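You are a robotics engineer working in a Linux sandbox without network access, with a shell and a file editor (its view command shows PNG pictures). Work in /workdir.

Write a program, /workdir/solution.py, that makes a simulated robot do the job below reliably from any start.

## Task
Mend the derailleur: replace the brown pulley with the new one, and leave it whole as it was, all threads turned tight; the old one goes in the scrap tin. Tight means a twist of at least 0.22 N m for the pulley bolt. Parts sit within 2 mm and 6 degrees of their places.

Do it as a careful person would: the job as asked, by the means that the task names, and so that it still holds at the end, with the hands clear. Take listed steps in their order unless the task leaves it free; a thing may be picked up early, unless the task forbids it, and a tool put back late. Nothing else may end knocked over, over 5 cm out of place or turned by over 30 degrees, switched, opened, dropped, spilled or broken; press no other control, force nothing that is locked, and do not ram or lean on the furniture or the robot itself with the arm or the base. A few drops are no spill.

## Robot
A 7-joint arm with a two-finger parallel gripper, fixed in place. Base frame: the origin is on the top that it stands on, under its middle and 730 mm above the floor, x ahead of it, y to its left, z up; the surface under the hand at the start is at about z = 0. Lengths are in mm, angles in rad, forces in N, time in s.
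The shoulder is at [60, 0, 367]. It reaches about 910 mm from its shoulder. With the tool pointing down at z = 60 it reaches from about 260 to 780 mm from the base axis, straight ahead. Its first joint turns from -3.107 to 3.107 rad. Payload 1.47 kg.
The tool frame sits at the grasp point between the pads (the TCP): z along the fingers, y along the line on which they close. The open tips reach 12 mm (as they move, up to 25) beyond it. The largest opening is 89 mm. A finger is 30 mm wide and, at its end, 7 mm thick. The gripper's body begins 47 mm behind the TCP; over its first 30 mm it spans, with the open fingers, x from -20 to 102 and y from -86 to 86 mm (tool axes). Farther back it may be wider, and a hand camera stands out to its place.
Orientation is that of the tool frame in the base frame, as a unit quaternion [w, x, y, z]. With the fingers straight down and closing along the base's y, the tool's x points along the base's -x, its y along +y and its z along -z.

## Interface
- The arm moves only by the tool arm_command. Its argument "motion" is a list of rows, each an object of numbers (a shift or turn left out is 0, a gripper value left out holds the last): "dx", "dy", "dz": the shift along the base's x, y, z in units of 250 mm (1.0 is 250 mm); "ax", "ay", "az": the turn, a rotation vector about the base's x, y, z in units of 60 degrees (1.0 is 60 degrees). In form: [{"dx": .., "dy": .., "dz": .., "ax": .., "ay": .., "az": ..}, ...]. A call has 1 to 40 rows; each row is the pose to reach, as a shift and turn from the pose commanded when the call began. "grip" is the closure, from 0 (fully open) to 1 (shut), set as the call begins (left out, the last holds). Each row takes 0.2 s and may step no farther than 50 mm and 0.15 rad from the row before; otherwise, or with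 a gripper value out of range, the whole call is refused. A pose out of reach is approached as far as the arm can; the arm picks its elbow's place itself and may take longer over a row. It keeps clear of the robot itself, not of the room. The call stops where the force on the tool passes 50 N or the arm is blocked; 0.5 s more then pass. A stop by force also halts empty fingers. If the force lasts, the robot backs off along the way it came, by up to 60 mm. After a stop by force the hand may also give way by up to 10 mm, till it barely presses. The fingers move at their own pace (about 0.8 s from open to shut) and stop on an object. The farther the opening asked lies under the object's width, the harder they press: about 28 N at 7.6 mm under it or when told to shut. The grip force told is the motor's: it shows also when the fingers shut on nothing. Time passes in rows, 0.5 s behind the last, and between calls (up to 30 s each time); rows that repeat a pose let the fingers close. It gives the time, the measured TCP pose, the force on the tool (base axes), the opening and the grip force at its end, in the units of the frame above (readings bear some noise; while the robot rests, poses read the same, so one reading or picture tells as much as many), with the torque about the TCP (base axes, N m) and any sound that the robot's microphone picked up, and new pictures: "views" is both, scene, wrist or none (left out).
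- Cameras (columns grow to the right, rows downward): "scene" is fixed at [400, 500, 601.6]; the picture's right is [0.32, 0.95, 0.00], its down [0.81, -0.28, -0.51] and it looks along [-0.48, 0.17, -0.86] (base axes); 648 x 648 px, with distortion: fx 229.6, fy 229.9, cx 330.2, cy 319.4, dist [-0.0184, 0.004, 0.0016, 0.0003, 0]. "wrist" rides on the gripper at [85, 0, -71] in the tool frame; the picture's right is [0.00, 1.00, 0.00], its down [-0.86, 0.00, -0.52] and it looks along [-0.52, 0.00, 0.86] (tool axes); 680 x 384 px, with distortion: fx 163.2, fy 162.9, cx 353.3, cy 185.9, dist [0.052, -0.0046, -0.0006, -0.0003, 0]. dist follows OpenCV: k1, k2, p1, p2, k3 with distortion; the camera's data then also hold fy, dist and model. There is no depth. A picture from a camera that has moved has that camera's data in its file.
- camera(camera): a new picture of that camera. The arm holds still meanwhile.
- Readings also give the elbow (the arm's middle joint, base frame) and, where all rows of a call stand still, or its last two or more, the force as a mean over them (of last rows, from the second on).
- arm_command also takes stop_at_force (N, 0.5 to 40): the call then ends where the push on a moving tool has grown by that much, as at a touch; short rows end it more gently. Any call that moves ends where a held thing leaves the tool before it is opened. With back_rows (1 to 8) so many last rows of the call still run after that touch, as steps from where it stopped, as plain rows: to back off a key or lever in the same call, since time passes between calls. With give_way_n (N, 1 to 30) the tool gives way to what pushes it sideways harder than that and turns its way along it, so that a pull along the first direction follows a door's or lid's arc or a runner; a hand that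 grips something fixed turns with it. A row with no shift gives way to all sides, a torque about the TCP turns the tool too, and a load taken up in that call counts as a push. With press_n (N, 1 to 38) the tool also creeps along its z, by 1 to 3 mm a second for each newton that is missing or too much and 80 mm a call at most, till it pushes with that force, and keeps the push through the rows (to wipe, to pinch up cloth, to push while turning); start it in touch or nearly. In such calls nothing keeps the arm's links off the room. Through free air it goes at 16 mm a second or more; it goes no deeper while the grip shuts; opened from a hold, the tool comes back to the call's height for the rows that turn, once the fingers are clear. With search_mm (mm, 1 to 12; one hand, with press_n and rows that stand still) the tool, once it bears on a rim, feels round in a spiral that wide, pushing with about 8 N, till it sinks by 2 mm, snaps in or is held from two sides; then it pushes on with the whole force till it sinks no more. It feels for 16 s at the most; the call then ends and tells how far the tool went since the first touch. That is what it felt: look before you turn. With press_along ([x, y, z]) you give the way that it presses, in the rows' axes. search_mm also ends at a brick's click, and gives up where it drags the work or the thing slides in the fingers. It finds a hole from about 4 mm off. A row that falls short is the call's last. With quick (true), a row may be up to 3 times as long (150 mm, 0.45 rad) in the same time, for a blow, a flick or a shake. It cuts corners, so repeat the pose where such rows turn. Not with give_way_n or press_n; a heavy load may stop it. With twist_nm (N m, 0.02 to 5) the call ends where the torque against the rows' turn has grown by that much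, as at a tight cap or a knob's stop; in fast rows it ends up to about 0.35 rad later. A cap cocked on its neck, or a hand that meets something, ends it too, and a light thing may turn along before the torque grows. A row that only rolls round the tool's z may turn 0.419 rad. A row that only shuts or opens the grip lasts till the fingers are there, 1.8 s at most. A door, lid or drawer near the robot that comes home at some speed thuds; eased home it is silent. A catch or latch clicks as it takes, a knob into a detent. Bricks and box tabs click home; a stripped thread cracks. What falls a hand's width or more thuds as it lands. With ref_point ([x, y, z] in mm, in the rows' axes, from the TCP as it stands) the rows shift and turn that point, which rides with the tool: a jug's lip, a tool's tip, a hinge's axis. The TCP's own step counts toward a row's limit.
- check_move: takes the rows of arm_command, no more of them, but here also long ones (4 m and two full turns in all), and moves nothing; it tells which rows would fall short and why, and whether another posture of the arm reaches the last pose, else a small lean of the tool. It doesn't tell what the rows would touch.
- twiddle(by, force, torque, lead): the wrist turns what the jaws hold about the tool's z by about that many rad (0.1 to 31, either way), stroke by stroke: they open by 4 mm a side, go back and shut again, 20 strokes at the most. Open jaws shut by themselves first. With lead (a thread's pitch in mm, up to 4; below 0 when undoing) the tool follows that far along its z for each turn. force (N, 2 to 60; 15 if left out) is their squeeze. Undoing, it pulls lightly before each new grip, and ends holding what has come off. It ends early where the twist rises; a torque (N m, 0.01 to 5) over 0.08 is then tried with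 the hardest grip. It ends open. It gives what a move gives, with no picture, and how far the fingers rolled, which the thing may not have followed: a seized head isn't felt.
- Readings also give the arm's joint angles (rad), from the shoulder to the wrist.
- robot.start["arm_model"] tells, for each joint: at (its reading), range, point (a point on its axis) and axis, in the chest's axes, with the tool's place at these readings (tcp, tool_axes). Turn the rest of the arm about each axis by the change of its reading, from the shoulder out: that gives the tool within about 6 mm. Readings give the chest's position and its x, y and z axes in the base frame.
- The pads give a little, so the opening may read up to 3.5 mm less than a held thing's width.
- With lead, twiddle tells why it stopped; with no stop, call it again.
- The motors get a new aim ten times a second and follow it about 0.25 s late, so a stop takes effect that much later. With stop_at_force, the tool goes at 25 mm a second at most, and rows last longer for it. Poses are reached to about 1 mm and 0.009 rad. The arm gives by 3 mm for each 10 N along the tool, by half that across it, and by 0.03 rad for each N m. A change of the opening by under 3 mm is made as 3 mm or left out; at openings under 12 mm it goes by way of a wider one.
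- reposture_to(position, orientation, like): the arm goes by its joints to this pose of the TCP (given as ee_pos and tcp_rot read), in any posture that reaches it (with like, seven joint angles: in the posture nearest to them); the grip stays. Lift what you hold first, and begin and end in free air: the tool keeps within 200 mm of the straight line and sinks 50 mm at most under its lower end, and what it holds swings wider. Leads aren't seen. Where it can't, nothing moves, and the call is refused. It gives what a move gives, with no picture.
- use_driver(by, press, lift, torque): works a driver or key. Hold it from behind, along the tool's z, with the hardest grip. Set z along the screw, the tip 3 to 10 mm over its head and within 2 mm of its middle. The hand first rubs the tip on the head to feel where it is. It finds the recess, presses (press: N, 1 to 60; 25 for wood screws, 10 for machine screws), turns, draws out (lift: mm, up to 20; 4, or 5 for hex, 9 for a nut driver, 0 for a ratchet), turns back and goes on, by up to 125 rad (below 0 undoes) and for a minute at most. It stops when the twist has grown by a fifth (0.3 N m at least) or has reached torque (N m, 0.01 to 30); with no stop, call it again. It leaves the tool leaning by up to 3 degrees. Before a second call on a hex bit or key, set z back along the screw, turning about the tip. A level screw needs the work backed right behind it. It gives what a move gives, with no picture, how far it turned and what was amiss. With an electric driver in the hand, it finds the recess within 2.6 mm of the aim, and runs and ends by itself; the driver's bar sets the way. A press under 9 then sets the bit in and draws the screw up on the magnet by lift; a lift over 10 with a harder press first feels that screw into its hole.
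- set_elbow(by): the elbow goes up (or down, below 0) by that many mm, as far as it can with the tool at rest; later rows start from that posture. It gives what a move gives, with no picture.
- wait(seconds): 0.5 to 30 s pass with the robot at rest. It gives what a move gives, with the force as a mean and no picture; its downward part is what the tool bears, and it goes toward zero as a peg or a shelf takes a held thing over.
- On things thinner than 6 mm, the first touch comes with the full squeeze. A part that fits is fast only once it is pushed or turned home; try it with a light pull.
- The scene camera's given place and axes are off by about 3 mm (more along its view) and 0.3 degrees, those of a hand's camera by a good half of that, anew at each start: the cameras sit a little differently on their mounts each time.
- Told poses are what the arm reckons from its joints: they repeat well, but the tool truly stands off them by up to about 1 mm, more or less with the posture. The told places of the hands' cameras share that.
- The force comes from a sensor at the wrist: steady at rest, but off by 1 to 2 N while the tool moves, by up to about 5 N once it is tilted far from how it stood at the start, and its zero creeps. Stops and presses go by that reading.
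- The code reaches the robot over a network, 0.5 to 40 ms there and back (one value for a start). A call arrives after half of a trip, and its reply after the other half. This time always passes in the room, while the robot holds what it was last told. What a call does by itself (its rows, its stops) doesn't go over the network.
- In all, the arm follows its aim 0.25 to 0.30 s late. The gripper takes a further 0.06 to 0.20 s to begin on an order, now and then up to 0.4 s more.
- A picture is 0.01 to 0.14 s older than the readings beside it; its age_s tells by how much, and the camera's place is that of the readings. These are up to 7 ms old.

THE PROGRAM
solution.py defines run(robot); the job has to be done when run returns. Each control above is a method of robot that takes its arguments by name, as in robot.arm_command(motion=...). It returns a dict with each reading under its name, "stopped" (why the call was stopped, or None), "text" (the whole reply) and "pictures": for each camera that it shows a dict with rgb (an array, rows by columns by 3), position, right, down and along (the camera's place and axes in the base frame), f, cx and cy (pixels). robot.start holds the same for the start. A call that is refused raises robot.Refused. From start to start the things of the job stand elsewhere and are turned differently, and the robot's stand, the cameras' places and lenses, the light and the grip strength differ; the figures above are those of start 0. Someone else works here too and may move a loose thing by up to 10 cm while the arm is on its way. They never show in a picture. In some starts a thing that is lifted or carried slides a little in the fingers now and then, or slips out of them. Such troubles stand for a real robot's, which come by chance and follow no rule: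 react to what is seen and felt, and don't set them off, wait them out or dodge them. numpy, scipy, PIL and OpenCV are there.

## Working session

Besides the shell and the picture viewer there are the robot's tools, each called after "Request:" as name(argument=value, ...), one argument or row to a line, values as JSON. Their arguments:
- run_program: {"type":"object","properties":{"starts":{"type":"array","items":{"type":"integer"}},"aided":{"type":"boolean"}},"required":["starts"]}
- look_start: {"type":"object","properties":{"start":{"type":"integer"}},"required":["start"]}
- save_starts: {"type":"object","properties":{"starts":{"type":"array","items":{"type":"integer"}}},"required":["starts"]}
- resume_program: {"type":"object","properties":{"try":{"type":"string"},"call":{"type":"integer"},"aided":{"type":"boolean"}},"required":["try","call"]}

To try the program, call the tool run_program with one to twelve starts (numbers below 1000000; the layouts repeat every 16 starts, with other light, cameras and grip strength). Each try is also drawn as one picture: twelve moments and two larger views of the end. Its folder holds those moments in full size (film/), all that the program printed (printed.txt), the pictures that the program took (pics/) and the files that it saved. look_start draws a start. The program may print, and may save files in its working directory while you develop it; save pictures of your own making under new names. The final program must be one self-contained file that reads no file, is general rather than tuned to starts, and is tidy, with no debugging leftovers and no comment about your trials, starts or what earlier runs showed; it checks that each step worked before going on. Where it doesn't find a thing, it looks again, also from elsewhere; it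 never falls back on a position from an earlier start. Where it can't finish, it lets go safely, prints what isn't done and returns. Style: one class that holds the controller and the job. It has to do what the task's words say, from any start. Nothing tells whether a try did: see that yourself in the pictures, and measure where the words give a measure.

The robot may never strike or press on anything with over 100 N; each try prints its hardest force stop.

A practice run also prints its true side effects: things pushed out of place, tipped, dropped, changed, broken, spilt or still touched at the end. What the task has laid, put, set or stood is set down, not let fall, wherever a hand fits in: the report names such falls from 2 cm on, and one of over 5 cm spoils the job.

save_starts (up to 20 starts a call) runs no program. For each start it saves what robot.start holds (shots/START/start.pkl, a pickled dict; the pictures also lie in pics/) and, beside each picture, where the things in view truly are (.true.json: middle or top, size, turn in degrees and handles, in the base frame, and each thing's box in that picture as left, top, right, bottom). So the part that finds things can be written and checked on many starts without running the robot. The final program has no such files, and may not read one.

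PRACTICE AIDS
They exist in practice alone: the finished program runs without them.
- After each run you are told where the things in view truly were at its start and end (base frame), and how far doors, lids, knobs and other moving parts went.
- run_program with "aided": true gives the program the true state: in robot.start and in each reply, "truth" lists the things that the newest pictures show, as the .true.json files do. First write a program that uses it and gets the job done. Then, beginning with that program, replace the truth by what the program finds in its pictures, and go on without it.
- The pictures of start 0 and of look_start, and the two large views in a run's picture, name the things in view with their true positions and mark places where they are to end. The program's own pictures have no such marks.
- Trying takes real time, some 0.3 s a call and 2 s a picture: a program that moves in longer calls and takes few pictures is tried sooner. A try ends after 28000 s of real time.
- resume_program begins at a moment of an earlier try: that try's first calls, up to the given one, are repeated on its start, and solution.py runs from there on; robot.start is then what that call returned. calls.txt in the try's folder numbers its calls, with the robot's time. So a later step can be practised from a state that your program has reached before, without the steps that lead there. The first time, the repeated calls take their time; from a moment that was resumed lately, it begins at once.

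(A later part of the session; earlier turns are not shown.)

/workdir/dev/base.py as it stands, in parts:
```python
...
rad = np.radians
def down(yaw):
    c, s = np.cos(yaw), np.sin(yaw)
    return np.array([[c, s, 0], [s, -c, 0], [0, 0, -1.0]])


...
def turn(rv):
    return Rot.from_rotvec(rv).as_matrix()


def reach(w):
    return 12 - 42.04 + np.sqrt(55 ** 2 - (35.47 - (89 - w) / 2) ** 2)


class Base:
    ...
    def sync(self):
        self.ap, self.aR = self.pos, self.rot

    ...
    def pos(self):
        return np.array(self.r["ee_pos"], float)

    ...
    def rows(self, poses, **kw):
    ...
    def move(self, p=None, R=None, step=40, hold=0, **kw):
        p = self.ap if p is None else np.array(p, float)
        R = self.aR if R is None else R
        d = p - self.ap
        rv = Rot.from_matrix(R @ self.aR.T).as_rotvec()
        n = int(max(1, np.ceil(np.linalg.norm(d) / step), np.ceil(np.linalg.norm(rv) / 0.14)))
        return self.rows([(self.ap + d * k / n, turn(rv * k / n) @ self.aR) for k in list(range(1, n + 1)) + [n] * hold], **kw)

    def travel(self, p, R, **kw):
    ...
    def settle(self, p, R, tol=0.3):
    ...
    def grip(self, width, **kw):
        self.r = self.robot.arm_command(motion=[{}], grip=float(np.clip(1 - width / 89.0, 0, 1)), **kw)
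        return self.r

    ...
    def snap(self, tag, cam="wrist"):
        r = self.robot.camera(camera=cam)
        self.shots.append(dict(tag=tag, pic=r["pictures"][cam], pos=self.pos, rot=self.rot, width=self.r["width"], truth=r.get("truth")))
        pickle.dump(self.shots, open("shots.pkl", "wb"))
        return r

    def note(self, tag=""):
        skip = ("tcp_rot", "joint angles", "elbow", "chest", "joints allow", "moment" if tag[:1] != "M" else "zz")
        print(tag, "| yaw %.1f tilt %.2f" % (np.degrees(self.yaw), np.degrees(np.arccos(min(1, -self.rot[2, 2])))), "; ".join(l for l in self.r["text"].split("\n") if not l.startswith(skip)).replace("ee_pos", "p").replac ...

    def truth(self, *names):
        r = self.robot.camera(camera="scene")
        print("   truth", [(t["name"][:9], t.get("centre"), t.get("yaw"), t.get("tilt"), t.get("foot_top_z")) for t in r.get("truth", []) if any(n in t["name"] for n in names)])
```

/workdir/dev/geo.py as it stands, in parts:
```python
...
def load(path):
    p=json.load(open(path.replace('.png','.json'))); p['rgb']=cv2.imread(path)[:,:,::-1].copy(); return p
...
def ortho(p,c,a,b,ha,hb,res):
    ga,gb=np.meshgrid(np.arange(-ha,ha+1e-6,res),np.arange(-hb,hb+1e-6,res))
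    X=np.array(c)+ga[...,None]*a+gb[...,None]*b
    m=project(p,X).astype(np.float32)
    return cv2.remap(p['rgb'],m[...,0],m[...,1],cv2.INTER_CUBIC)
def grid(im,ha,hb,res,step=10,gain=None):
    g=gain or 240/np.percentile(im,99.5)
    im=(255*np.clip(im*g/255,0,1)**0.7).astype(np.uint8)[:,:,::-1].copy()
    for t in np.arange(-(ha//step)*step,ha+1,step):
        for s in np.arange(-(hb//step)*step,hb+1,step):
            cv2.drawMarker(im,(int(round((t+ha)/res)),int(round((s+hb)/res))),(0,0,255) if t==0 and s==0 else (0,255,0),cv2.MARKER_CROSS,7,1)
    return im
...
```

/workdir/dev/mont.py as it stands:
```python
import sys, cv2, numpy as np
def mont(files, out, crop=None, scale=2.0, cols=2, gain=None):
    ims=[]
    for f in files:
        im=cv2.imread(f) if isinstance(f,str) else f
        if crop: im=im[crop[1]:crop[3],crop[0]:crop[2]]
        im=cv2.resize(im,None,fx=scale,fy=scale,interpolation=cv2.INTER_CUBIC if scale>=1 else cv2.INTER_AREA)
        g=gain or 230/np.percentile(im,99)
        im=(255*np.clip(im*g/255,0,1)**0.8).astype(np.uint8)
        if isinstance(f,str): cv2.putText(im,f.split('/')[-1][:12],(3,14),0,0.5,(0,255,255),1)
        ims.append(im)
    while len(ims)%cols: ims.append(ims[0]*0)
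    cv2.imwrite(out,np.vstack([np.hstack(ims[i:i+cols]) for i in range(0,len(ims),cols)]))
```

Request:
resume_program(
  try="007_start6",
  call=54,
  aided=true,
)

```text
start 6: the program ran to its end; ended at 377 s after 49 calls; force stops 0; side effects: none; picture: runs/008_start6/film.png
truly, at the start (base frame, mm): black pulley middle [268.0, 524.0, 68.0], turned 135.0 degrees; new pulley middle [194.0, 739.0, 23.0], turned 135.0 degrees; cage plate middle [244.0, 548.0, 77.0], turned 135.0 degrees; pulley bolt middle [268.0, 524.0, 70.0], turned 135.0 degrees; pulley bolt middle [220.0, 572.0, 70.0], turned 135.0 degrees; brown pulley middle [220.0, 572.0, 68.0], turned 135.0 degrees; scrap tin top [456.0, 449.0, 13.0], turned 135.0 degrees; clamped derailleur middle [249.0, 518.0, 38.0], turned 135.0 degrees; derailleur leaflet middle [158.0, 258.0, 133.0], turned 140.0 degrees; tee handle hex key middle [82.0, 669.0, 58.0], turned 135.0 degrees; repair board middle [272.0, 576.0, 22.0], turned 135.0 degrees; scrap tin middle [456.0, 449.0, 21.0], turned 135.0 degrees
truly, at the end (base frame, mm): black pulley middle [268.0, 524.0, 68.0], turned 135.0 degrees; new pulley middle [194.0, 739.0, 23.0], turned 135.0 degrees; cage plate middle [244.0, 548.0, 77.0], turned 135.0 degrees; pulley bolt middle [342.0, 647.0, 19.0], turned 67.0 degrees; pulley bolt middle [314.0, 674.0, 19.0], turned -148.0 degrees; brown pulley middle [220.0, 573.0, 68.0], turned 135.0 degrees; scrap tin top [456.0, 449.0, 13.0], turned 135.0 degrees; repair board middle [272.0, 577.0, 22.0], turned 135.0 degrees; clamped derailleur middle [249.0, 518.0, 38.0], turned 135.0 degrees; scrap tin middle [456.0, 449.0, 21.0], turned 135.0 degrees; tee handle hex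 key middle [81.0, 670.0, 58.0], turned 135.0 degrees; derailleur leaflet middle [158.0, 258.0, 133.0], turned 140.0 degrees
d one
   truth [('tee handl', [81.0, 670.0, 64.0], 135.0, 3, [17.0, 110.0])]
key in | yaw 135.1 tilt 0.41 t: 333.8; p: [80.6, 671.2, 108.7]; force: [0.1, -0.3, -0.3]; width: 16.1; ff: 22.7; stopped in row 1: the force on the tool changed by as much as was asked; the commanded pose now lies on the row's line, as far along as the tool got
open | yaw 135.0 tilt 0.41 t: 335.0; p: [80.7, 671.3, 108.7]; force: [0.1, -0.2, 0.1]; mean force: [0.15, -0.26, 0.0]; width: 39.5; ff: 0.0
   truth [('tee handl', [81.0, 670.0, 58.0], 135.0, 2, [12.0, 104.0])]
   settle 4 [ 0.  -0.   0.3]
grip bolt | yaw 135.0 tilt 0.26 t: 344.4; p: [220.0, 572.3, 102.1]; force: [0.2, 0.2, 0.2]; mean force: [0.26, 0.12, 0.13]; width: 8.0; ff: 22.8
lift | yaw 135.0 tilt 0.36 t: 346.1; p: [220.0, 572.4, 126.9]; force: [0.1, -0.1, 0.0]; width: 8.0; ff: 22.3
   settle 4 [-0.6  0.5  0.1]
in rack | yaw 135.0 tilt 0.47 t: 355.6; p: [314.9, 673.7, 47.0]; force: [0.2, 0.8, -0.5]; width: 8.0; ff: 22.9; stopped in row 1: the force on the tool changed by as much as was asked; the commanded pose now lies on the row's line, as far along as the tool got
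   truth [('pulley bo', [268.0, 524.0, 74.0], 76.0, 0, [64.0, 83.0]), ('pulley bo', [314.0, 674.0, 19.0], -148.0, 1, [9.0, 28.0])]
open | yaw 135.0 tilt 0.47 t: 356.7; p: [314.9, 673.5, 47.9]; force: [0.3, 0.1, -0.2]; mean force: [0.23, 0.09, -0.18]; width: 22.4; ff: 0.1
   truth [('pulley bo', [268.0, 524.0, 74.0], 76.0, 0, [64.0, 83.0]), ('pulley bo', [314.0, 674.0, 19.0], -148.0, 0, [9.0, 28.0])]
   settle 2 [-0.  -0.1 -0.7]
grip bolt | yaw 135.0 tilt 0.26 t: 365.7; p: [268.1, 524.1, 100.9]; force: [1.0, 0.2, 0.3]; mean force: [0.74, -0.14, 0.21]; width: 8.0; ff: 22.6
lift | yaw 135.0 tilt 0.23 t: 367.2; p: [268.6, 524.4, 126.5]; force: [0.2, -0.2, 0.1]; width: 8.0; ff: 22.7
   settle 4 [-0.3  0.1 -0.3]
in rack | yaw 135.0 tilt 0.11 t: 375.2; p: [342.9, 646.9, 45.9]; force: [0.7, 0.1, 0.6]; width: 8.0; ff: 22.9; stopped in row 1: the force on the tool changed by as much as was asked; the commanded pose now lies on the row's line, as far along as the tool got
   truth [('pulley bo', [342.0, 647.0, 19.0], 67.0, 1, [9.0, 28.0]), ('pulley bo', [314.0, 674.0, 19.0], -148.0, 0, [9.0, 28.0])]
open | yaw 135.0 tilt 0.11 t: 376.2; p: [342.9, 646.8, 45.7]; force: [0.2, -0.2, 0.2]; mean force: [0.42, -0.14, 0.26]; width: 22.4; ff: 0.2
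   truth [('pulley bo', [342.0, 647.0, 19.0], 67.0, 0, [9.0, 28.0]), ('pulley bo', [314.0, 674.0, 19.0], -148.0, 0, [9.0, 28.0])]
```

```bash
cd /workdir; head -2 runs/008_start6/printed.txt; tail -3 runs/008_start6/calls.txt | tr '\n' ';'; python3 -c "
import sys,glob; sys.path.insert(0,'dev')
from mont import *
f=sorted(glob.glob('runs/008_start6/pics/*wrist.png')); print(f)
mont(f[-6:],'v/a.png',crop=(320,140,390,230),scale=4.6,cols=6)
"
```

```text
search | yaw 135.0 tilt 0.41 t: 332.8; p: [80.8, 671.1, 109.0]; force: [0.0, -0.9, -0.7]; mean force: [0.85, -1.4, 4.69]; width: 16.1; ff: 23.0; the tool went since the first touch: [-0.6, 2.8, -25.3]; stopped in row 3: it sank and bears again, or is held from two sides; the commanded pose is now the measured one
   truth [('tee handl', [81.0, 670.0, 64.0], 135.0, 3, [17.0, 110.0])]
101 376.2 s arm_command;102 377.4 s arm_command;103 377.4 s camera;['runs/008_start6/pics/074_wrist.png', 'runs/008_start6/pics/087_wrist.png', 'runs/008_start6/pics/095_wrist.png', 'runs/008_start6/pics/098_wrist.png', 'runs/008_start6/pics/108_wrist.png', 'runs/008_start6/pics/115_wrist.png', 'runs/008_start6/pics/118_wrist.png']
```

View /workdir/v/a.png

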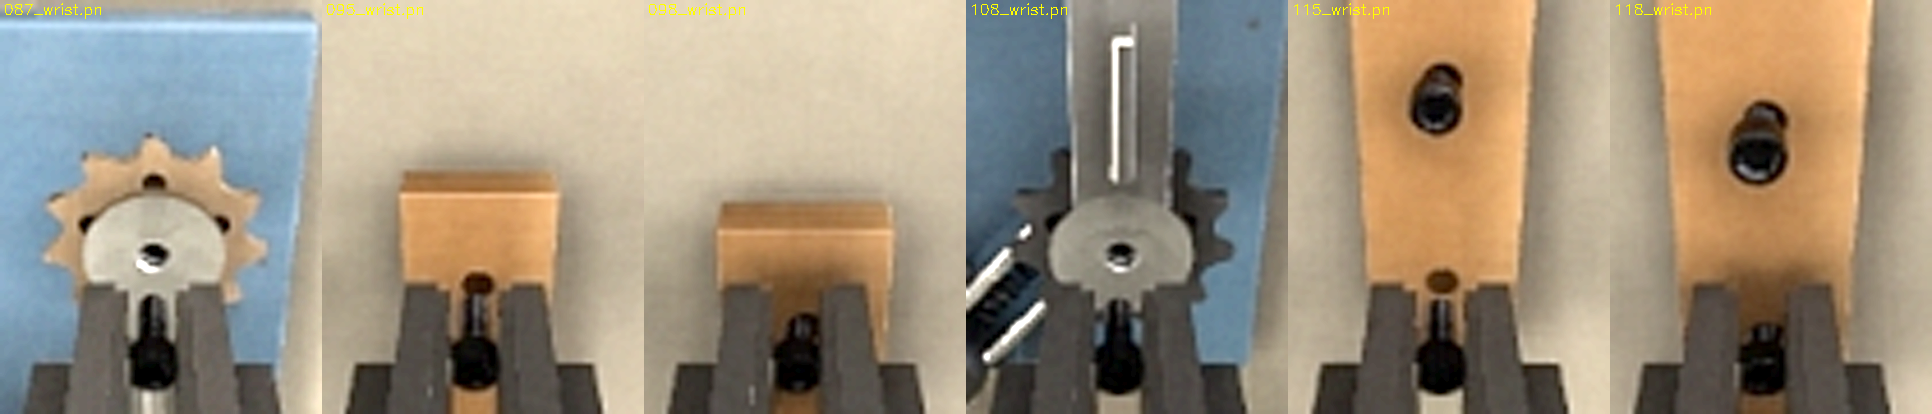

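```bash
cd /workdir; cat dev/base.py > solution.py; cat >> solution.py <<'EOF'


def run(robot):
    b = Base(robot)
    C = np.array([244.0, 548.4, 0])
    R = down(rad(135))
    b.move(C + 130 * Z, R, grip=1 - 20 / 89)
    b.snap("plate")
    b.settle(C + (76.5 + reach(4)) * Z, R)
    b.grip(0); b.note("grip plate")
    b.move(b.ap + 25 * Z, step=5); b.note("lift")
    b.snap("lifted plate")
    P = C - 60 * u + 85 * v
    b.move(P + 126 * Z)
    b.move(P + 50 * Z)
    b.snap("plate low")
    b.move(P + 35 * Z, stop_at_force=2); b.note("plate down")
    b.grip(20); b.note("open")
    b.move(P + 130 * Z)
    b.truth("plate", "k pulley", "n pulley")
    B = C + 34 * u
    b.move(B + 115 * Z, grip=1 - 62 / 89)
    b.snap("brown")
    b.settle(B + (62 + reach(46)) * Z, R)
    b.grip(0); b.note("grip brown")
    b.snap("brown gripped")
    b.move(b.ap + 25 * Z, step=5); b.note("lift")
    b.snap("brown lifted")
    b.truth("n pulley")
    T = np.array([456.0, 449, 0])
    b.move(b.ap + 30 * Z)
    b.travel(T + 130 * Z, down(rad(45)))
    b.move(T + 50 * Z)
    b.move(T + 30 * Z, stop_at_force=2); b.note("in tin")
    b.grip(56); b.note("open")
    b.move(T + 130 * Z)
    b.snap("tin")
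    b.truth("n pulley")
    N = np.array([194.4, 739.1, 23])
    psi = rad(77.7)
    L = down(psi)
    L = turn(L[:, 1] * rad(15)) @ L
    print(np.round(L, 2))
    off = L[:, 2] * (reach(46) - 6)
    b.travel(N - off + 130 * Z - 40 * L[:, 0], L, grip=1 - 62 / 89); b.note("over new")
    b.move(N - off + 30 * Z, L); b.note("over new"); print(b.r["joint angles"])
    b.snap("over new")
    b.settle(N - off, L); print(b.r["joint angles"])
    b.snap("at new")
    b.grip(0); b.note("grip new")
    b.snap("new gripped")
    b.move(b.ap + 25 * Z, step=5); b.note("lift")
    b.snap("new lifted")
    b.truth("w pulley")
    b.move(b.ap + 70 * Z - 30 * L[:, 0])
    b.move(B + 110 * Z - off)
    b.snap("over seat")
    b.settle(B + 76 * Z - off, L)
    b.snap("over seat")
    b.truth("w pulley")
    b.move(B + 62 * Z - off, stop_at_force=2); b.note("seat %s" % (68 - off[2]))
    b.truth("w pulley")
EOF
```

```text
(no output)
```

Request:
resume_program(
  try="008_start6",
  call=102,
  aided=true,
)

```text
start 6: the program ran to its end; ended at 429 s after 61 calls; force stops 0; side effects: wm body is still touched; wm new is still touched; picture: runs/009_start6/film.png
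truly, at the start (base frame, mm): black pulley middle [268.0, 524.0, 68.0], turned 135.0 degrees; new pulley middle [194.0, 739.0, 23.0], turned 135.0 degrees; cage plate middle [244.0, 548.0, 77.0], turned 135.0 degrees; pulley bolt middle [268.0, 524.0, 70.0], turned 135.0 degrees; pulley bolt middle [220.0, 572.0, 70.0], turned 135.0 degrees; brown pulley middle [220.0, 572.0, 68.0], turned 135.0 degrees; scrap tin top [456.0, 449.0, 13.0], turned 135.0 degrees; clamped derailleur middle [249.0, 518.0, 38.0], turned 135.0 degrees; derailleur leaflet middle [158.0, 258.0, 133.0], turned 140.0 degrees; tee handle hex key middle [82.0, 669.0, 58.0], turned 135.0 degrees; repair board middle [272.0, 576.0, 22.0], turned 135.0 degrees; scrap tin middle [456.0, 449.0, 21.0], turned 135.0 degrees
truly, at the end (base frame, mm): black pulley middle [268.0, 524.0, 68.0], turned 135.0 degrees; new pulley middle [220.0, 573.0, 74.0], turned 135.0 degrees; cage plate middle [347.0, 566.0, 16.0], turned 135.0 degrees; pulley bolt middle [342.0, 647.0, 19.0], turned 67.0 degrees; pulley bolt middle [314.0, 674.0, 19.0], turned -148.0 degrees; brown pulley middle [456.0, 449.0, 17.0], turned 45.0 degrees; scrap tin top [456.0, 449.0, 13.0], turned 135.0 degrees; clamped derailleur middle [249.0, 518.0, 38.0], turned 135.0 degrees; repair board middle [272.0, 577.0, 22.0], turned 135.0 degrees; tee handle hex key middle [81.0, 670.0, 58.0], turned 135.0 degrees; scrap tin middle [456.0, 449.0, 21.0], turned 135.0 degrees; derailleur leaflet middle [158.0, 258.0, 133.0], turned 140.0 degrees
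: 21.0; stopped in row 1: the force on the tool changed by as much as was asked; the commanded pose now lies on the row's line, as far along as the tool got
open | yaw 134.8 tilt 0.16 t: 390.9; p: [347.0, 566.0, 39.7]; force: [0.1, -0.1, 0.3]; mean force: [0.14, -0.17, 0.44]; width: 19.9; ff: 0.0
   truth [('black pul', [268.0, 524.0, 68.0], 135.0, 0, [64.0, 72.0]), ('cage plat', [347.0, 566.0, 16.0], 135.0, 0, [9.0, 23.0]), ('brown pul', [220.0, 572.0, 68.0], 135.0, 0, [64.0, 72.0])]
   settle 2 [0.  0.3 0.4]
grip brown | yaw 134.8 tilt 0.32 t: 398.0; p: [220.2, 572.5, 85.4]; force: [0.4, -0.2, 0.3]; mean force: [0.4, -0.1, 0.1]; width: 45.5; ff: 22.9
lift | yaw 134.8 tilt 0.32 t: 399.6; p: [220.2, 572.5, 110.4]; force: [0.1, -0.3, 0.2]; width: 45.5; ff: 23.6
   truth [('brown pul', [220.0, 573.0, 93.0], 135.0, 0, [89.0, 97.0])]
in tin | yaw 45.2 tilt 0.11 t: 405.8; p: [456.3, 449.5, 36.6]; force: [0.4, -0.3, 0.8]; width: 45.5; ff: 22.9; stopped in row 1: the force on the tool changed by as much as was asked; the commanded pose now lies on the row's line, as far along as the tool got
open | yaw 45.2 tilt 0.11 t: 406.7; p: [456.2, 449.4, 36.5]; force: [0.5, -0.1, 0.0]; mean force: [0.35, -0.15, 0.24]; width: 56.3; ff: 0.1
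   truth [('brown pul', [456.0, 449.0, 17.0], 45.0, 0, [13.0, 21.0])]
[[ 0.21  0.98  0.06]
 [ 0.94 -0.21  0.25]
 [ 0.26  0.   -0.97]]
over new | yaw 77.5 tilt 14.73 t: 410.6; p: [185.4, 696.8, 159.3]; force: [0.9, 0.1, 0.1]; width: 62.3; ff: 0.0
over new | yaw 77.6 tilt 14.95 t: 412.5; p: [193.6, 735.5, 70.5]; force: [0.4, 0.0, 0.4]; width: 62.3; ff: 0.0
[1.253, 1.187, 0.243, 1.04, -0.34, 0.686, 0.201]
   settle 4 [-0.3 -0.3 -0.3]
[1.262, 1.255, 0.232, 1.004, -0.344, 0.653, 0.201]
grip new | yaw 77.6 tilt 14.95 t: 419.4; p: [193.4, 734.4, 39.3]; force: [0.3, -0.3, 0.4]; mean force: [0.26, -0.15, 0.24]; width: 44.8; ff: 22.7
lift | yaw 77.6 tilt 14.95 t: 421.0; p: [193.2, 734.3, 64.7]; force: [0.8, 0.4, 0.1]; width: 44.8; ff: 22.9
   truth [('new pulle', [194.0, 739.0, 48.0], 135.0, 0, [44.0, 52.0])]
   settle 4 [-0.2 -0.2 -0.1]
   truth [('new pulle', [220.0, 573.0, 76.0], 135.0, 1, [72.0, 81.0])]
seat 84.5716475797056 | yaw 77.6 tilt 14.68 t: 429.1; p: [219.2, 567.8, 90.4]; force: [0.2, -0.4, 1.1]; width: 44.8; ff: 22.5; stopped in row 1: the force on the tool changed by as much as was asked; the commanded pose now lies on the row's line, as far along as the tool got
   truth [('new pulle', [220.0, 573.0, 74.0], 135.0, 1, [70.0, 79.0])]
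```

```bash
cd /workdir; head -14 runs/009_start6/printed.txt; tail -3 runs/009_start6/calls.txt | tr '\n' ';'; python3 -c "
import sys,glob; sys.path.insert(0,'dev')
from mont import *
f=sorted(glob.glob('runs/009_start6/pics/*wrist.png')); print(len(f))
mont(f[-13:],'v/a.png',crop=(285,110,425,250),scale=2.8,cols=5)
"
```

```text
   settle 4 [ 0.1  0.2 -0.1]
grip plate | yaw 134.8 tilt 0.16 t: 384.7; p: [244.1, 548.5, 100.9]; force: [0.1, -0.1, 0.0]; mean force: [0.17, -0.31, 0.04]; width: 3.8; ff: 20.7
lift | yaw 134.8 tilt 0.16 t: 386.2; p: [244.1, 547.9, 125.8]; force: [-0.1, -0.1, 0.1]; width: 3.8; ff: 20.4
plate down | yaw 134.8 tilt 0.16 t: 389.8; p: [346.9, 566.0, 39.8]; force: [0.0, -0.6, 1.0]; width: 3.8; ff: 21.0; stopped in row 1: the force on the tool changed by as much as was asked; the commanded pose now lies on the row's line, as far along as the tool got
open | yaw 134.8 tilt 0.16 t: 390.9; p: [347.0, 566.0, 39.7]; force: [0.1, -0.1, 0.3]; mean force: [0.14, -0.17, 0.44]; width: 19.9; ff: 0.0
   truth [('black pul', [268.0, 524.0, 68.0], 135.0, 0, [64.0, 72.0]), ('cage plat', [347.0, 566.0, 16.0], 135.0, 0, [9.0, 23.0]), ('brown pul', [220.0, 572.0, 68.0], 135.0, 0, [64.0, 72.0])]
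   settle 2 [0.  0.3 0.4]
grip brown | yaw 134.8 tilt 0.32 t: 398.0; p: [220.2, 572.5, 85.4]; force: [0.4, -0.2, 0.3]; mean force: [0.4, -0.1, 0.1]; width: 45.5; ff: 22.9
lift | yaw 134.8 tilt 0.32 t: 399.6; p: [220.2, 572.5, 110.4]; force: [0.1, -0.3, 0.2]; width: 45.5; ff: 23.6
   truth [('brown pul', [220.0, 573.0, 93.0], 135.0, 0, [89.0, 97.0])]
in tin | yaw 45.2 tilt 0.11 t: 405.8; p: [456.3, 449.5, 36.6]; force: [0.4, -0.3, 0.8]; width: 45.5; ff: 22.9; stopped in row 1: the force on the tool changed by as much as was asked; the commanded pose now lies on the row's line, as far along as the tool got
open | yaw 45.2 tilt 0.11 t: 406.7; p: [456.2, 449.4, 36.5]; force: [0.5, -0.1, 0.0]; mean force: [0.35, -0.15, 0.24]; width: 56.3; ff: 0.1
   truth [('brown pul', [456.0, 449.0, 17.0], 45.0, 0, [13.0, 21.0])]
[[ 0.21  0.98  0.06]
161 428.1 s camera;162 429.1 s arm_command;163 429.1 s camera;13
```

View /workdir/v/a.png

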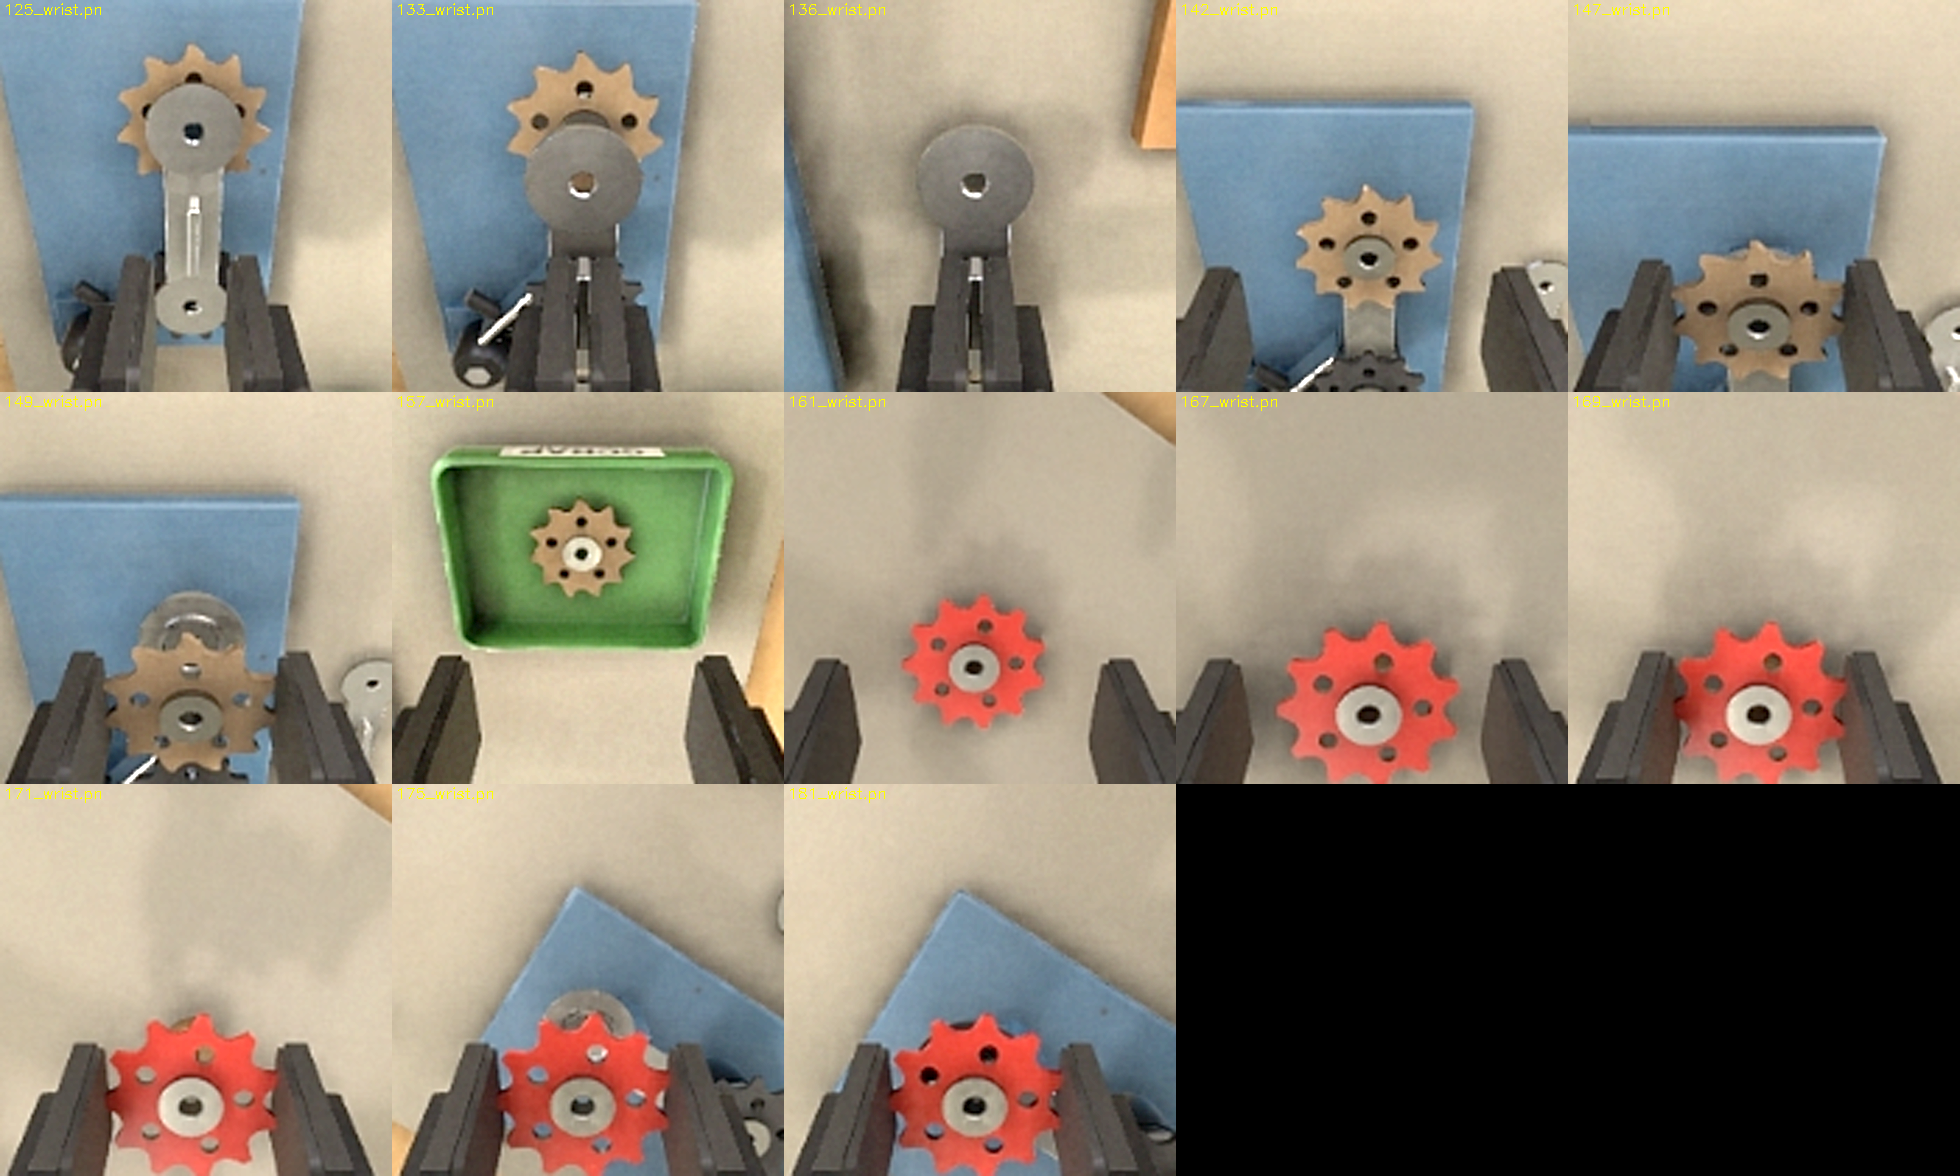

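```bash
cd /workdir; tail -30 runs/009_start6/calls.txt | tr '\n' ';'; cat dev/base.py > solution.py; cat >> solution.py <<'EOF'


def run(robot):
    b = Base(robot)
    C = np.array([244.0, 548.4, 0])
    R = down(rad(135))
    B = C + 34 * u
    N = np.array([194.4, 739.1, 23])
    b.travel(B + 110 * Z, R, grip=1 - 62 / 89)
    b.move(B + 90 * Z - 30 * u + 10 * v)
    b.snap("seat")
    b.move(B + 92 * Z)
    b.snap("seat")
    b.move(B + 130 * Z)
    psi = rad(110.5)
    L = down(psi)
    L = turn(L[:, 1] * rad(15)) @ L
    off = L[:, 2] * (reach(46) - 5.5)
    b.travel(N - off + 130 * Z - 40 * L[:, 0], L, grip=1 - 62 / 89); b.note("over new")
    b.move(N - off + 30 * Z, L); b.note("over new"); print(b.r["joint angles"])
    b.snap("over new")
    b.settle(N - off, L); print(b.r["joint angles"])
    b.grip(0); b.note("grip new")
    b.move(b.ap + 45 * Z, step=5); b.note("lift")
    b.snap("new lifted")
    b.move(b.ap + 60 * Z - 30 * L[:, 0])
    b.move(B + 110 * Z - off)
    b.snap("over seat")
    for d in [(0, 0), (.7, 0), (1.4, 0), (-.7, 0), (-1.4, 0), (0, .7), (0, 1.4), (0, -.7), (0, -1.4), (0, 0)]:
        q = B + d[0] * u + d[1] * v
        b.move(q + 77 * Z - off, L)
        b.move(q + 73 * Z - off, L)
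        p0 = b.pos + off - B
        b.move(q + 64 * Z - off, stop_at_force=2.5)
        p1 = b.pos + off - B
        print(d, np.round([p0 @ u, p0 @ v], 1), np.round([p1 @ u, p1 @ v, p1[2]], 1), b.r["force"])
    b.truth("w pulley")
EOF
```

```text
134 406.7 s arm_command;135 408.0 s arm_command;136 408.0 s camera;137 408.0 s camera;138 410.6 s arm_command;139 412.5 s arm_command;140 412.5 s camera;141 413.2 s arm_command;142 414.9 s arm_command;143 415.9 s arm_command;144 416.8 s arm_command;145 417.7 s arm_command;146 417.7 s camera;147 419.4 s arm_command;148 419.4 s camera;149 421.0 s arm_command;150 421.0 s camera;151 421.0 s camera;152 422.1 s arm_command;153 423.6 s arm_command;154 423.6 s camera;155 424.3 s arm_command;156 425.3 s arm_command;157 426.2 s arm_command;158 427.1 s arm_command;159 428.1 s arm_command;160 428.1 s camera;161 428.1 s camera;162 429.1 s arm_command;163 429.1 s camera;
```

Request:
resume_program(
  try="009_start6",
  call=135,
  aided=true,
)

```text
start 6: the program ran to its end; ended at 456 s after 51 calls; force stops 0; side effects: wm new is still touched; picture: runs/010_start6/film.png
truly, at the start (base frame, mm): black pulley middle [268.0, 524.0, 68.0], turned 135.0 degrees; new pulley middle [194.0, 739.0, 23.0], turned 135.0 degrees; cage plate middle [244.0, 548.0, 77.0], turned 135.0 degrees; pulley bolt middle [268.0, 524.0, 70.0], turned 135.0 degrees; pulley bolt middle [220.0, 572.0, 70.0], turned 135.0 degrees; brown pulley middle [220.0, 572.0, 68.0], turned 135.0 degrees; scrap tin top [456.0, 449.0, 13.0], turned 135.0 degrees; clamped derailleur middle [249.0, 518.0, 38.0], turned 135.0 degrees; derailleur leaflet middle [158.0, 258.0, 133.0], turned 140.0 degrees; tee handle hex key middle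 [82.0, 669.0, 58.0], turned 135.0 degrees; repair board middle [272.0, 576.0, 22.0], turned 135.0 degrees; scrap tin middle [456.0, 449.0, 21.0], turned 135.0 degrees
truly, at the end (base frame, mm): black pulley middle [268.0, 524.0, 68.0], turned 135.0 degrees; new pulley middle [219.0, 572.0, 69.0], turned 136.0 degrees; cage plate middle [347.0, 566.0, 16.0], turned 135.0 degrees; pulley bolt middle [342.0, 647.0, 19.0], turned 67.0 degrees; pulley bolt middle [314.0, 674.0, 19.0], turned -148.0 degrees; brown pulley middle [456.0, 449.0, 17.0], turned 45.0 degrees; scrap tin top [456.0, 449.0, 13.0], turned 135.0 degrees; clamped derailleur middle [249.0, 518.0, 38.0], turned 135.0 degrees; repair board middle [272.0, 577.0, 22.0], turned 135.0 degrees; tee handle hex key middle [81.0, 670.0, 58.0], turned 135.0 degrees; scrap tin middle [456.0, 449.0, 21.0], turned 135.0 degrees; derailleur leaflet middle [158.0, 258.0, 133.0], turned 140.0 degrees
over new | yaw 110.4 tilt 14.72 t: 414.8; p: [210.1, 699.0, 159.4]; force: [0.4, 0.2, 0.2]; width: 62.3; ff: 0.1
over new | yaw 110.6 tilt 14.73 t: 416.7; p: [196.9, 735.6, 70.1]; force: [0.6, -0.1, 0.2]; width: 62.3; ff: 0.0
[1.138, 1.264, 0.428, 0.932, -0.34, 0.794, -0.48]
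   settle 4 [-0.   0.6  0.3]
[1.147, 1.323, 0.417, 0.915, -0.346, 0.74, -0.485]
grip new | yaw 110.6 tilt 15.40 t: 423.7; p: [196.3, 735.1, 40.0]; force: [0.5, 0.2, 0.1]; mean force: [0.47, 0.1, 0.11]; width: 45.1; ff: 22.7
lift | yaw 110.6 tilt 15.40 t: 426.1; p: [196.4, 735.3, 85.5]; force: [0.2, 0.0, -0.2]; width: 45.1; ff: 22.5
(0, 0) [0.8 0.7] [ 0.3 -0.2 69.2] [0.2, 0.2, 0.0]
(0.7, 0) [0.6 0.7] [ 0.6  0.4 67.5] [0.2, -0.6, 1.1]
(1.4, 0) [1.8 0.4] [ 1.6  0.1 68.7] [0.4, -0.1, 0.2]
(-0.7, 0) [-0.7  0.5] [-0.1  0.4 67.7] [-0.3, 1.1, -0.2]
(-1.4, 0) [-2.4 -0.1] [-2.3 -0.7 68.8] [0.1, 0.0, 0.3]
(0, 0.7) [0.4 1.2] [-0.1  0.6 67.8] [-0.7, -0.1, 0.9]
(0, 1.4) [0.4 1.7] [ 0.3  1.2 68.1] [0.2, -0.7, 0.7]
(0, -0.7) [ 0.4 -0. ] [ 0.6  0.2 66.5] [0.5, -0.2, 0.7]
(0, -1.4) [-0.8 -0.7] [-0.4 -1.1 68. ] [0.6, -0.1, 0.5]
(0, 0) [-0.4  0.1] [ 0.4 -0.3 67.6] [0.2, 0.4, 0.4]
   truth [('new pulle', [219.0, 572.0, 69.0], 136.0, 2, [64.0, 75.0])]
```

```bash
cd /workdir; tail -2 runs/010_start6/calls.txt | tr '\n' ';'; python3 -c "
import sys,glob; sys.path.insert(0,'dev')
from mont import *
from geo import *
f=sorted(glob.glob('runs/010_start6/pics/*wrist.png')); print(f)
B=np.array([244.0, 548.4, 0])+34*U
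r=[grid(ortho(load(n),B+65*Z,U,-V,25,25,0.11),25,25,0.11,5) for n in f[:2]]
r+=[grid(ortho(load(n),[194.4,739.1,z],U,-V,25,25,0.11),25,25,0.11,5) for n,z in ((f[2],27),(f[3],19))]
cv2.imwrite('v/a.png',np.hstack(r))
"
```

```text
185 456.0 s arm_command;186 456.0 s camera;['runs/010_start6/pics/161_wrist.png', 'runs/010_start6/pics/163_wrist.png', 'runs/010_start6/pics/167_wrist.png', 'runs/010_start6/pics/176_wrist.png', 'runs/010_start6/pics/179_wrist.png']
```

View /workdir/v/a.png

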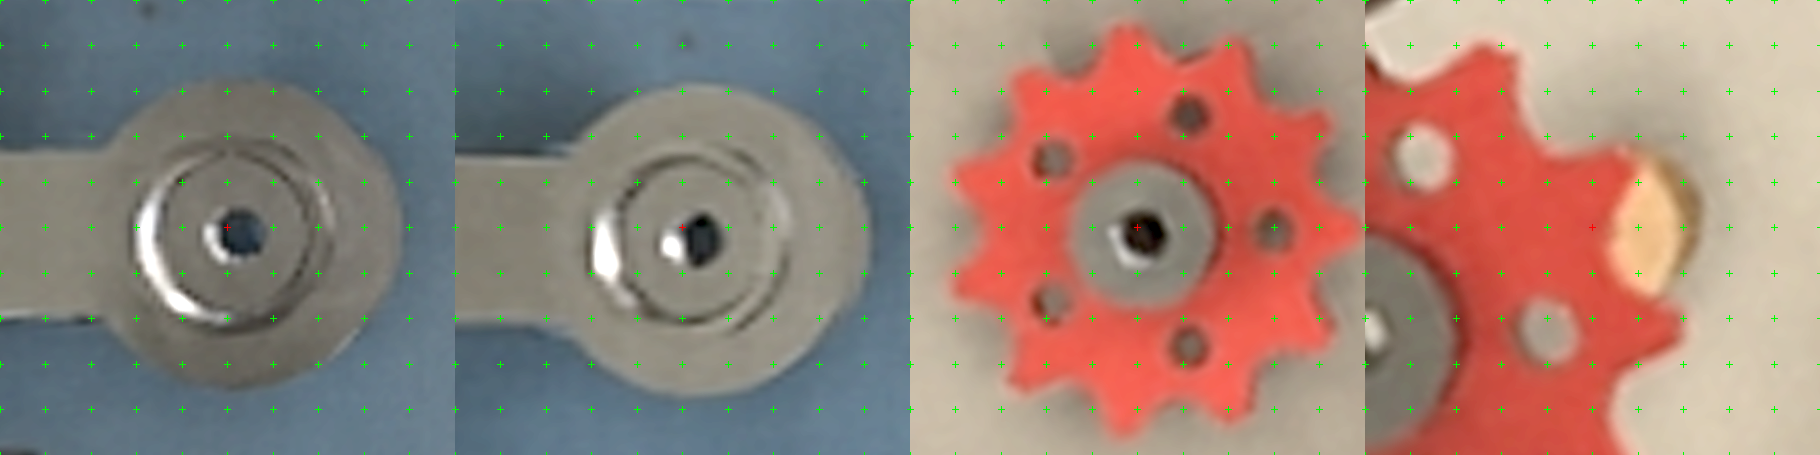

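```bash
cd /workdir; tail -36 runs/010_start6/calls.txt | head -8| tr '\n' ';'; cat dev/base.py > solution.py; cat >> solution.py <<'EOF'


def run(robot):
    b = Base(robot)
    C = np.array([244.0, 548.4, 0])
    R = down(rad(135))
    B = C + 34 * u
    psi = rad(110.5)
    L = down(psi)
    L = turn(L[:, 1] * rad(15)) @ L
    off = L[:, 2] * (reach(46) - 5.5)
    def rel(p):
        return np.round([(p - C) @ u, (p - C) @ v, p[2]], 1)
    def press(z, n=3):
        for i in range(n):
            b.move([*b.ap[:2], z - 1.2 * i], hold=3)
            print("   press", rel(b.ap), rel(b.pos), b.r.get("mean force"))
    b.settle(B + 74 * Z - off, L)
    press(69 - off[2], 4)
    b.truth("w pulley")
    b.snap("pressed")
    b.move(B + 68 * Z - off)
    b.grip(58); b.note("open")
    b.move(B + 110 * Z - off)
    b.truth("w pulley")
    P = C - 60 * u + 85 * v
    b.move(P + 130 * Z, R, grip=1 - 20 / 89)
    b.move(P + 60 * Z)
    b.snap("plate on board")
    b.settle(P + 39.9 * Z, R)
    b.grip(0); b.note("grip plate")
    b.move(P + 126 * Z)
    b.move(C + 126 * Z)
    b.snap("plate over")
    b.settle(C + 107 * Z, R)
    press(102, 4)
    b.truth("plate")
    b.move(C + 101 * Z)
    b.grip(20); b.note("open")
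    b.move(C + 130 * Z)
    b.snap("plate on")
    b.truth("plate", "w pulley")
    for s, h in ((1, 40), (-1, 0)):
        B = C + s * 34 * u
        H = C + h * u + 140 * v
        b.move(H + 130 * Z, grip=1 - 22 / 89)
        b.move(H + 60 * Z)
        b.settle(H + 46.5 * Z, R)
        b.grip(0); b.note("grip bolt")
        b.move(H + 70 * Z, step=6)
        b.move(H + 130 * Z)
        b.move(B + 130 * Z)
        b.snap("bolt over")
        b.settle(B + 116 * Z, R)
        b.move(B + 98 * Z, stop_at_force=2); b.note("in")
        b.truth("bolt")
        if b.pos[2] > 105:
            b.rows([(b.ap, b.aR)] * 3, press_n=4, search_mm=2); b.note("search")
            b.truth("bolt")
        if b.pos[2] > 105:
            return
        b.grip(22); b.note("open")
        b.move(B + 130 * Z)
        b.truth("bolt")
EOF
```

```text
151 426.1 s arm_command;152 426.1 s camera;153 427.2 s arm_command;154 429.3 s arm_command;155 429.3 s camera;156 430.2 s arm_command;157 431.7 s arm_command;158 432.7 s arm_command;
```

Request:
resume_program(
  try="010_start6",
  call=155,
  aided=true,
)

```text
start 6: the program ran to its end; ended at 503 s after 79 calls; force stops 0; side effects: none; picture: runs/011_start6/film.png
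truly, at the start (base frame, mm): black pulley middle [268.0, 524.0, 68.0], turned 135.0 degrees; new pulley middle [194.0, 739.0, 23.0], turned 135.0 degrees; cage plate middle [244.0, 548.0, 77.0], turned 135.0 degrees; pulley bolt middle [268.0, 524.0, 70.0], turned 135.0 degrees; pulley bolt middle [220.0, 572.0, 70.0], turned 135.0 degrees; brown pulley middle [220.0, 572.0, 68.0], turned 135.0 degrees; scrap tin top [456.0, 449.0, 13.0], turned 135.0 degrees; clamped derailleur middle [249.0, 518.0, 38.0], turned 135.0 degrees; derailleur leaflet middle [158.0, 258.0, 133.0], turned 140.0 degrees; tee handle hex key middle [82.0, 669.0, 58.0], turned 135.0 degrees; repair board middle [272.0, 576.0, 22.0], turned 135.0 degrees; scrap tin middle [456.0, 449.0, 21.0], turned 135.0 degrees
truly, at the end (base frame, mm): black pulley middle [268.0, 524.0, 68.0], turned 137.0 degrees; new pulley middle [220.0, 573.0, 68.0], turned 134.0 degrees; cage plate middle [244.0, 548.0, 77.0], turned 135.0 degrees; pulley bolt middle [268.0, 525.0, 74.0], turned 62.0 degrees; pulley bolt middle [220.0, 573.0, 74.0], turned -135.0 degrees; brown pulley middle [456.0, 449.0, 17.0], turned 45.0 degrees; scrap tin top [456.0, 449.0, 13.0], turned 135.0 degrees; clamped derailleur middle [249.0, 519.0, 38.0], turned 135.0 degrees; repair board middle [272.0, 577.0, 22.0], turned 135.0 degrees; scrap tin middle [456.0, 449.0, 21.0], turned 135.0 degrees; tee handle hex key middle [81.0, 670.0, 58.0], turned 135.0 degrees; derailleur leaflet middle [158.0, 258.0, 133.0], turned 140.0 degrees
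 452.9; p: [346.6, 566.3, 40.0]; force: [0.2, 0.0, -0.1]; mean force: [0.25, -0.14, 0.04]; width: 3.8; ff: 20.5
   settle 4 [-0.2  0.3  0.4]
   press [  0.   0. 102.] [1.000e-01 0.000e+00 1.019e+02] [0.41, -0.13, -0.12]
   press [  0.    0.  100.8] [4.000e-01 1.000e-01 1.012e+02] [0.22, -0.07, 0.09]
   press [ 0.   0.  99.6] [  0.5   0.2 101.1] [0.2, -0.35, 2.09]
   press [ 0.   0.  98.4] [  0.7   0.3 100.9] [0.06, -0.72, 4.14]
   truth [('cage plat', [244.0, 548.0, 77.0], 135.0, 0, [70.0, 84.0])]
open | yaw 135.1 tilt 0.11 t: 468.4; p: [244.1, 548.3, 100.9]; force: [0.5, -0.1, -0.1]; mean force: [0.28, 0.14, 0.22]; width: 19.9; ff: 0.0
   truth [('new pulle', [220.0, 572.0, 68.0], 135.0, 0, [64.0, 72.0]), ('cage plat', [244.0, 548.0, 77.0], 135.0, 0, [70.0, 84.0])]
   settle 4 [-0.6 -1.3  2.9]
grip bolt | yaw 135.0 tilt 0.11 t: 477.6; p: [314.2, 674.4, 49.4]; force: [0.0, -0.3, 0.0]; mean force: [0.18, -0.15, -0.2]; width: 7.3; ff: 22.6
   settle 2 [0.2 0.2 0.6]
in | yaw 135.0 tilt 0.16 t: 485.4; p: [220.4, 572.2, 104.7]; force: [0.6, 1.2, -2.8]; width: 7.3; ff: 22.8; stopped in row 1: the force on the tool changed by as much as was asked; the commanded pose now lies on the row's line, as far along as the tool got
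   truth [('pulley bo', [342.0, 647.0, 19.0], 67.0, 0, [9.0, 28.0]), ('pulley bo', [220.0, 573.0, 74.0], -135.0, 0, [64.0, 83.0])]
open | yaw 135.0 tilt 0.16 t: 486.3; p: [220.6, 572.4, 105.7]; force: [0.3, 0.1, 0.2]; mean force: [0.37, 0.23, -0.29]; width: 21.7; ff: 0.0
   truth [('pulley bo', [342.0, 647.0, 19.0], 67.0, 0, [9.0, 28.0]), ('pulley bo', [220.0, 573.0, 74.0], -135.0, 0, [64.0, 83.0])]
   settle 2 [-0.1  0.2  0.2]
grip bolt | yaw 135.0 tilt 0.16 t: 493.6; p: [342.9, 647.6, 46.8]; force: [0.4, 0.1, 0.3]; mean force: [0.6, 0.07, 0.16]; width: 8.4; ff: 22.8
   settle 1 [-0.1 -0.2  0.1]
in | yaw 135.0 tilt 0.16 t: 500.6; p: [268.2, 524.4, 101.6]; force: [0.3, -0.2, 0.8]; width: 8.0; ff: 22.8; stopped in row 1: the force on the tool changed by as much as was asked; the commanded pose now lies on the row's line, as far along as the tool got
   truth [('pulley bo', [268.0, 525.0, 74.0], 62.0, 0, [64.0, 83.0]), ('pulley bo', [220.0, 573.0, 74.0], -135.0, 0, [64.0, 83.0])]
open | yaw 135.0 tilt 0.16 t: 501.8; p: [268.2, 524.4, 101.5]; force: [0.2, 0.1, 0.0]; mean force: [0.42, -0.09, 0.2]; width: 22.4; ff: 0.1
   truth [('pulley bo', [268.0, 525.0, 74.0], 62.0, 0, [64.0, 83.0]), ('pulley bo', [220.0, 573.0, 74.0], -135.0, 0, [64.0, 83.0])]
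```

```bash
cd /workdir; head -12 runs/011_start6/printed.txt;  tail -2 runs/011_start6/calls.txt | tr '\n' ';'
```

```text
   settle 4 [ 0.4 -0.3  0.2]
   press [29.8 -1.9 86.1] [29.5 -1.6 85.6] [0.05, 0.03, -0.05]
   press [29.8 -1.9 84.9] [29.6 -1.7 85. ] [0.28, 0.15, 1.08]
   press [29.8 -1.9 83.7] [29.6 -1.8 85. ] [1.3, 0.73, 4.01]
   press [29.8 -1.9 82.5] [29.8 -1.6 85. ] [0.19, -1.72, 6.76]
   truth [('new pulle', [220.0, 572.0, 68.0], 135.0, 0, [64.0, 72.0])]
open | yaw 110.6 tilt 15.24 t: 442.7; p: [221.5, 567.8, 84.6]; force: [0.4, -0.4, 0.4]; mean force: [0.46, 0.19, 0.96]; width: 58.1; ff: 0.1
   truth [('new pulle', [220.0, 572.0, 68.0], 135.0, 0, [64.0, 72.0])]
   settle 4 [0.2 0.3 0.4]
grip plate | yaw 135.0 tilt 0.36 t: 452.9; p: [346.6, 566.3, 40.0]; force: [0.2, 0.0, -0.1]; mean force: [0.25, -0.14, 0.04]; width: 3.8; ff: 20.5
   settle 4 [-0.2  0.3  0.4]
   press [  0.   0. 102.] [1.000e-01 0.000e+00 1.019e+02] [0.41, -0.13, -0.12]
233 502.5 s arm_command;234 502.5 s camera;
```

```bash
cd /workdir; cat dev/base.py > solution.py; cat >> solution.py <<'EOF'


def run(robot):
    b = Base(robot)
    C = np.array([244.0, 548.7, 0])
    R = down(rad(135))
    K = C + 200.5 * u - 29.5 * v
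    b.move(b.ap + 30 * Z)
    b.move(K + 160 * Z, R, grip=0.55)
    b.snap("key")
    b.settle(K + 101 * Z, R)
    b.grip(0); b.note("grip")
    b.move(b.pos + 50 * Z, R, step=10)
    b.move(b.pos + 40 * Z, R)
    b.snap("lifted"); b.truth("key")
    B = C + 34 * u
    b.move(B + 195 * Z, R)
    b.settle(B + 177 * Z, R)
    for i in range(4):
        b.r = robot.use_driver(by=40, press=10, lift=5, torque=0.32); b.sync(); b.note("M driver")
        b.truth("bolt", "key")
        b.snap("driven")
        if b.r["stopped"]:
            break
    b.r = robot.wait(seconds=0.5); b.note("M wait")
EOF
```

```text
(no output)
```

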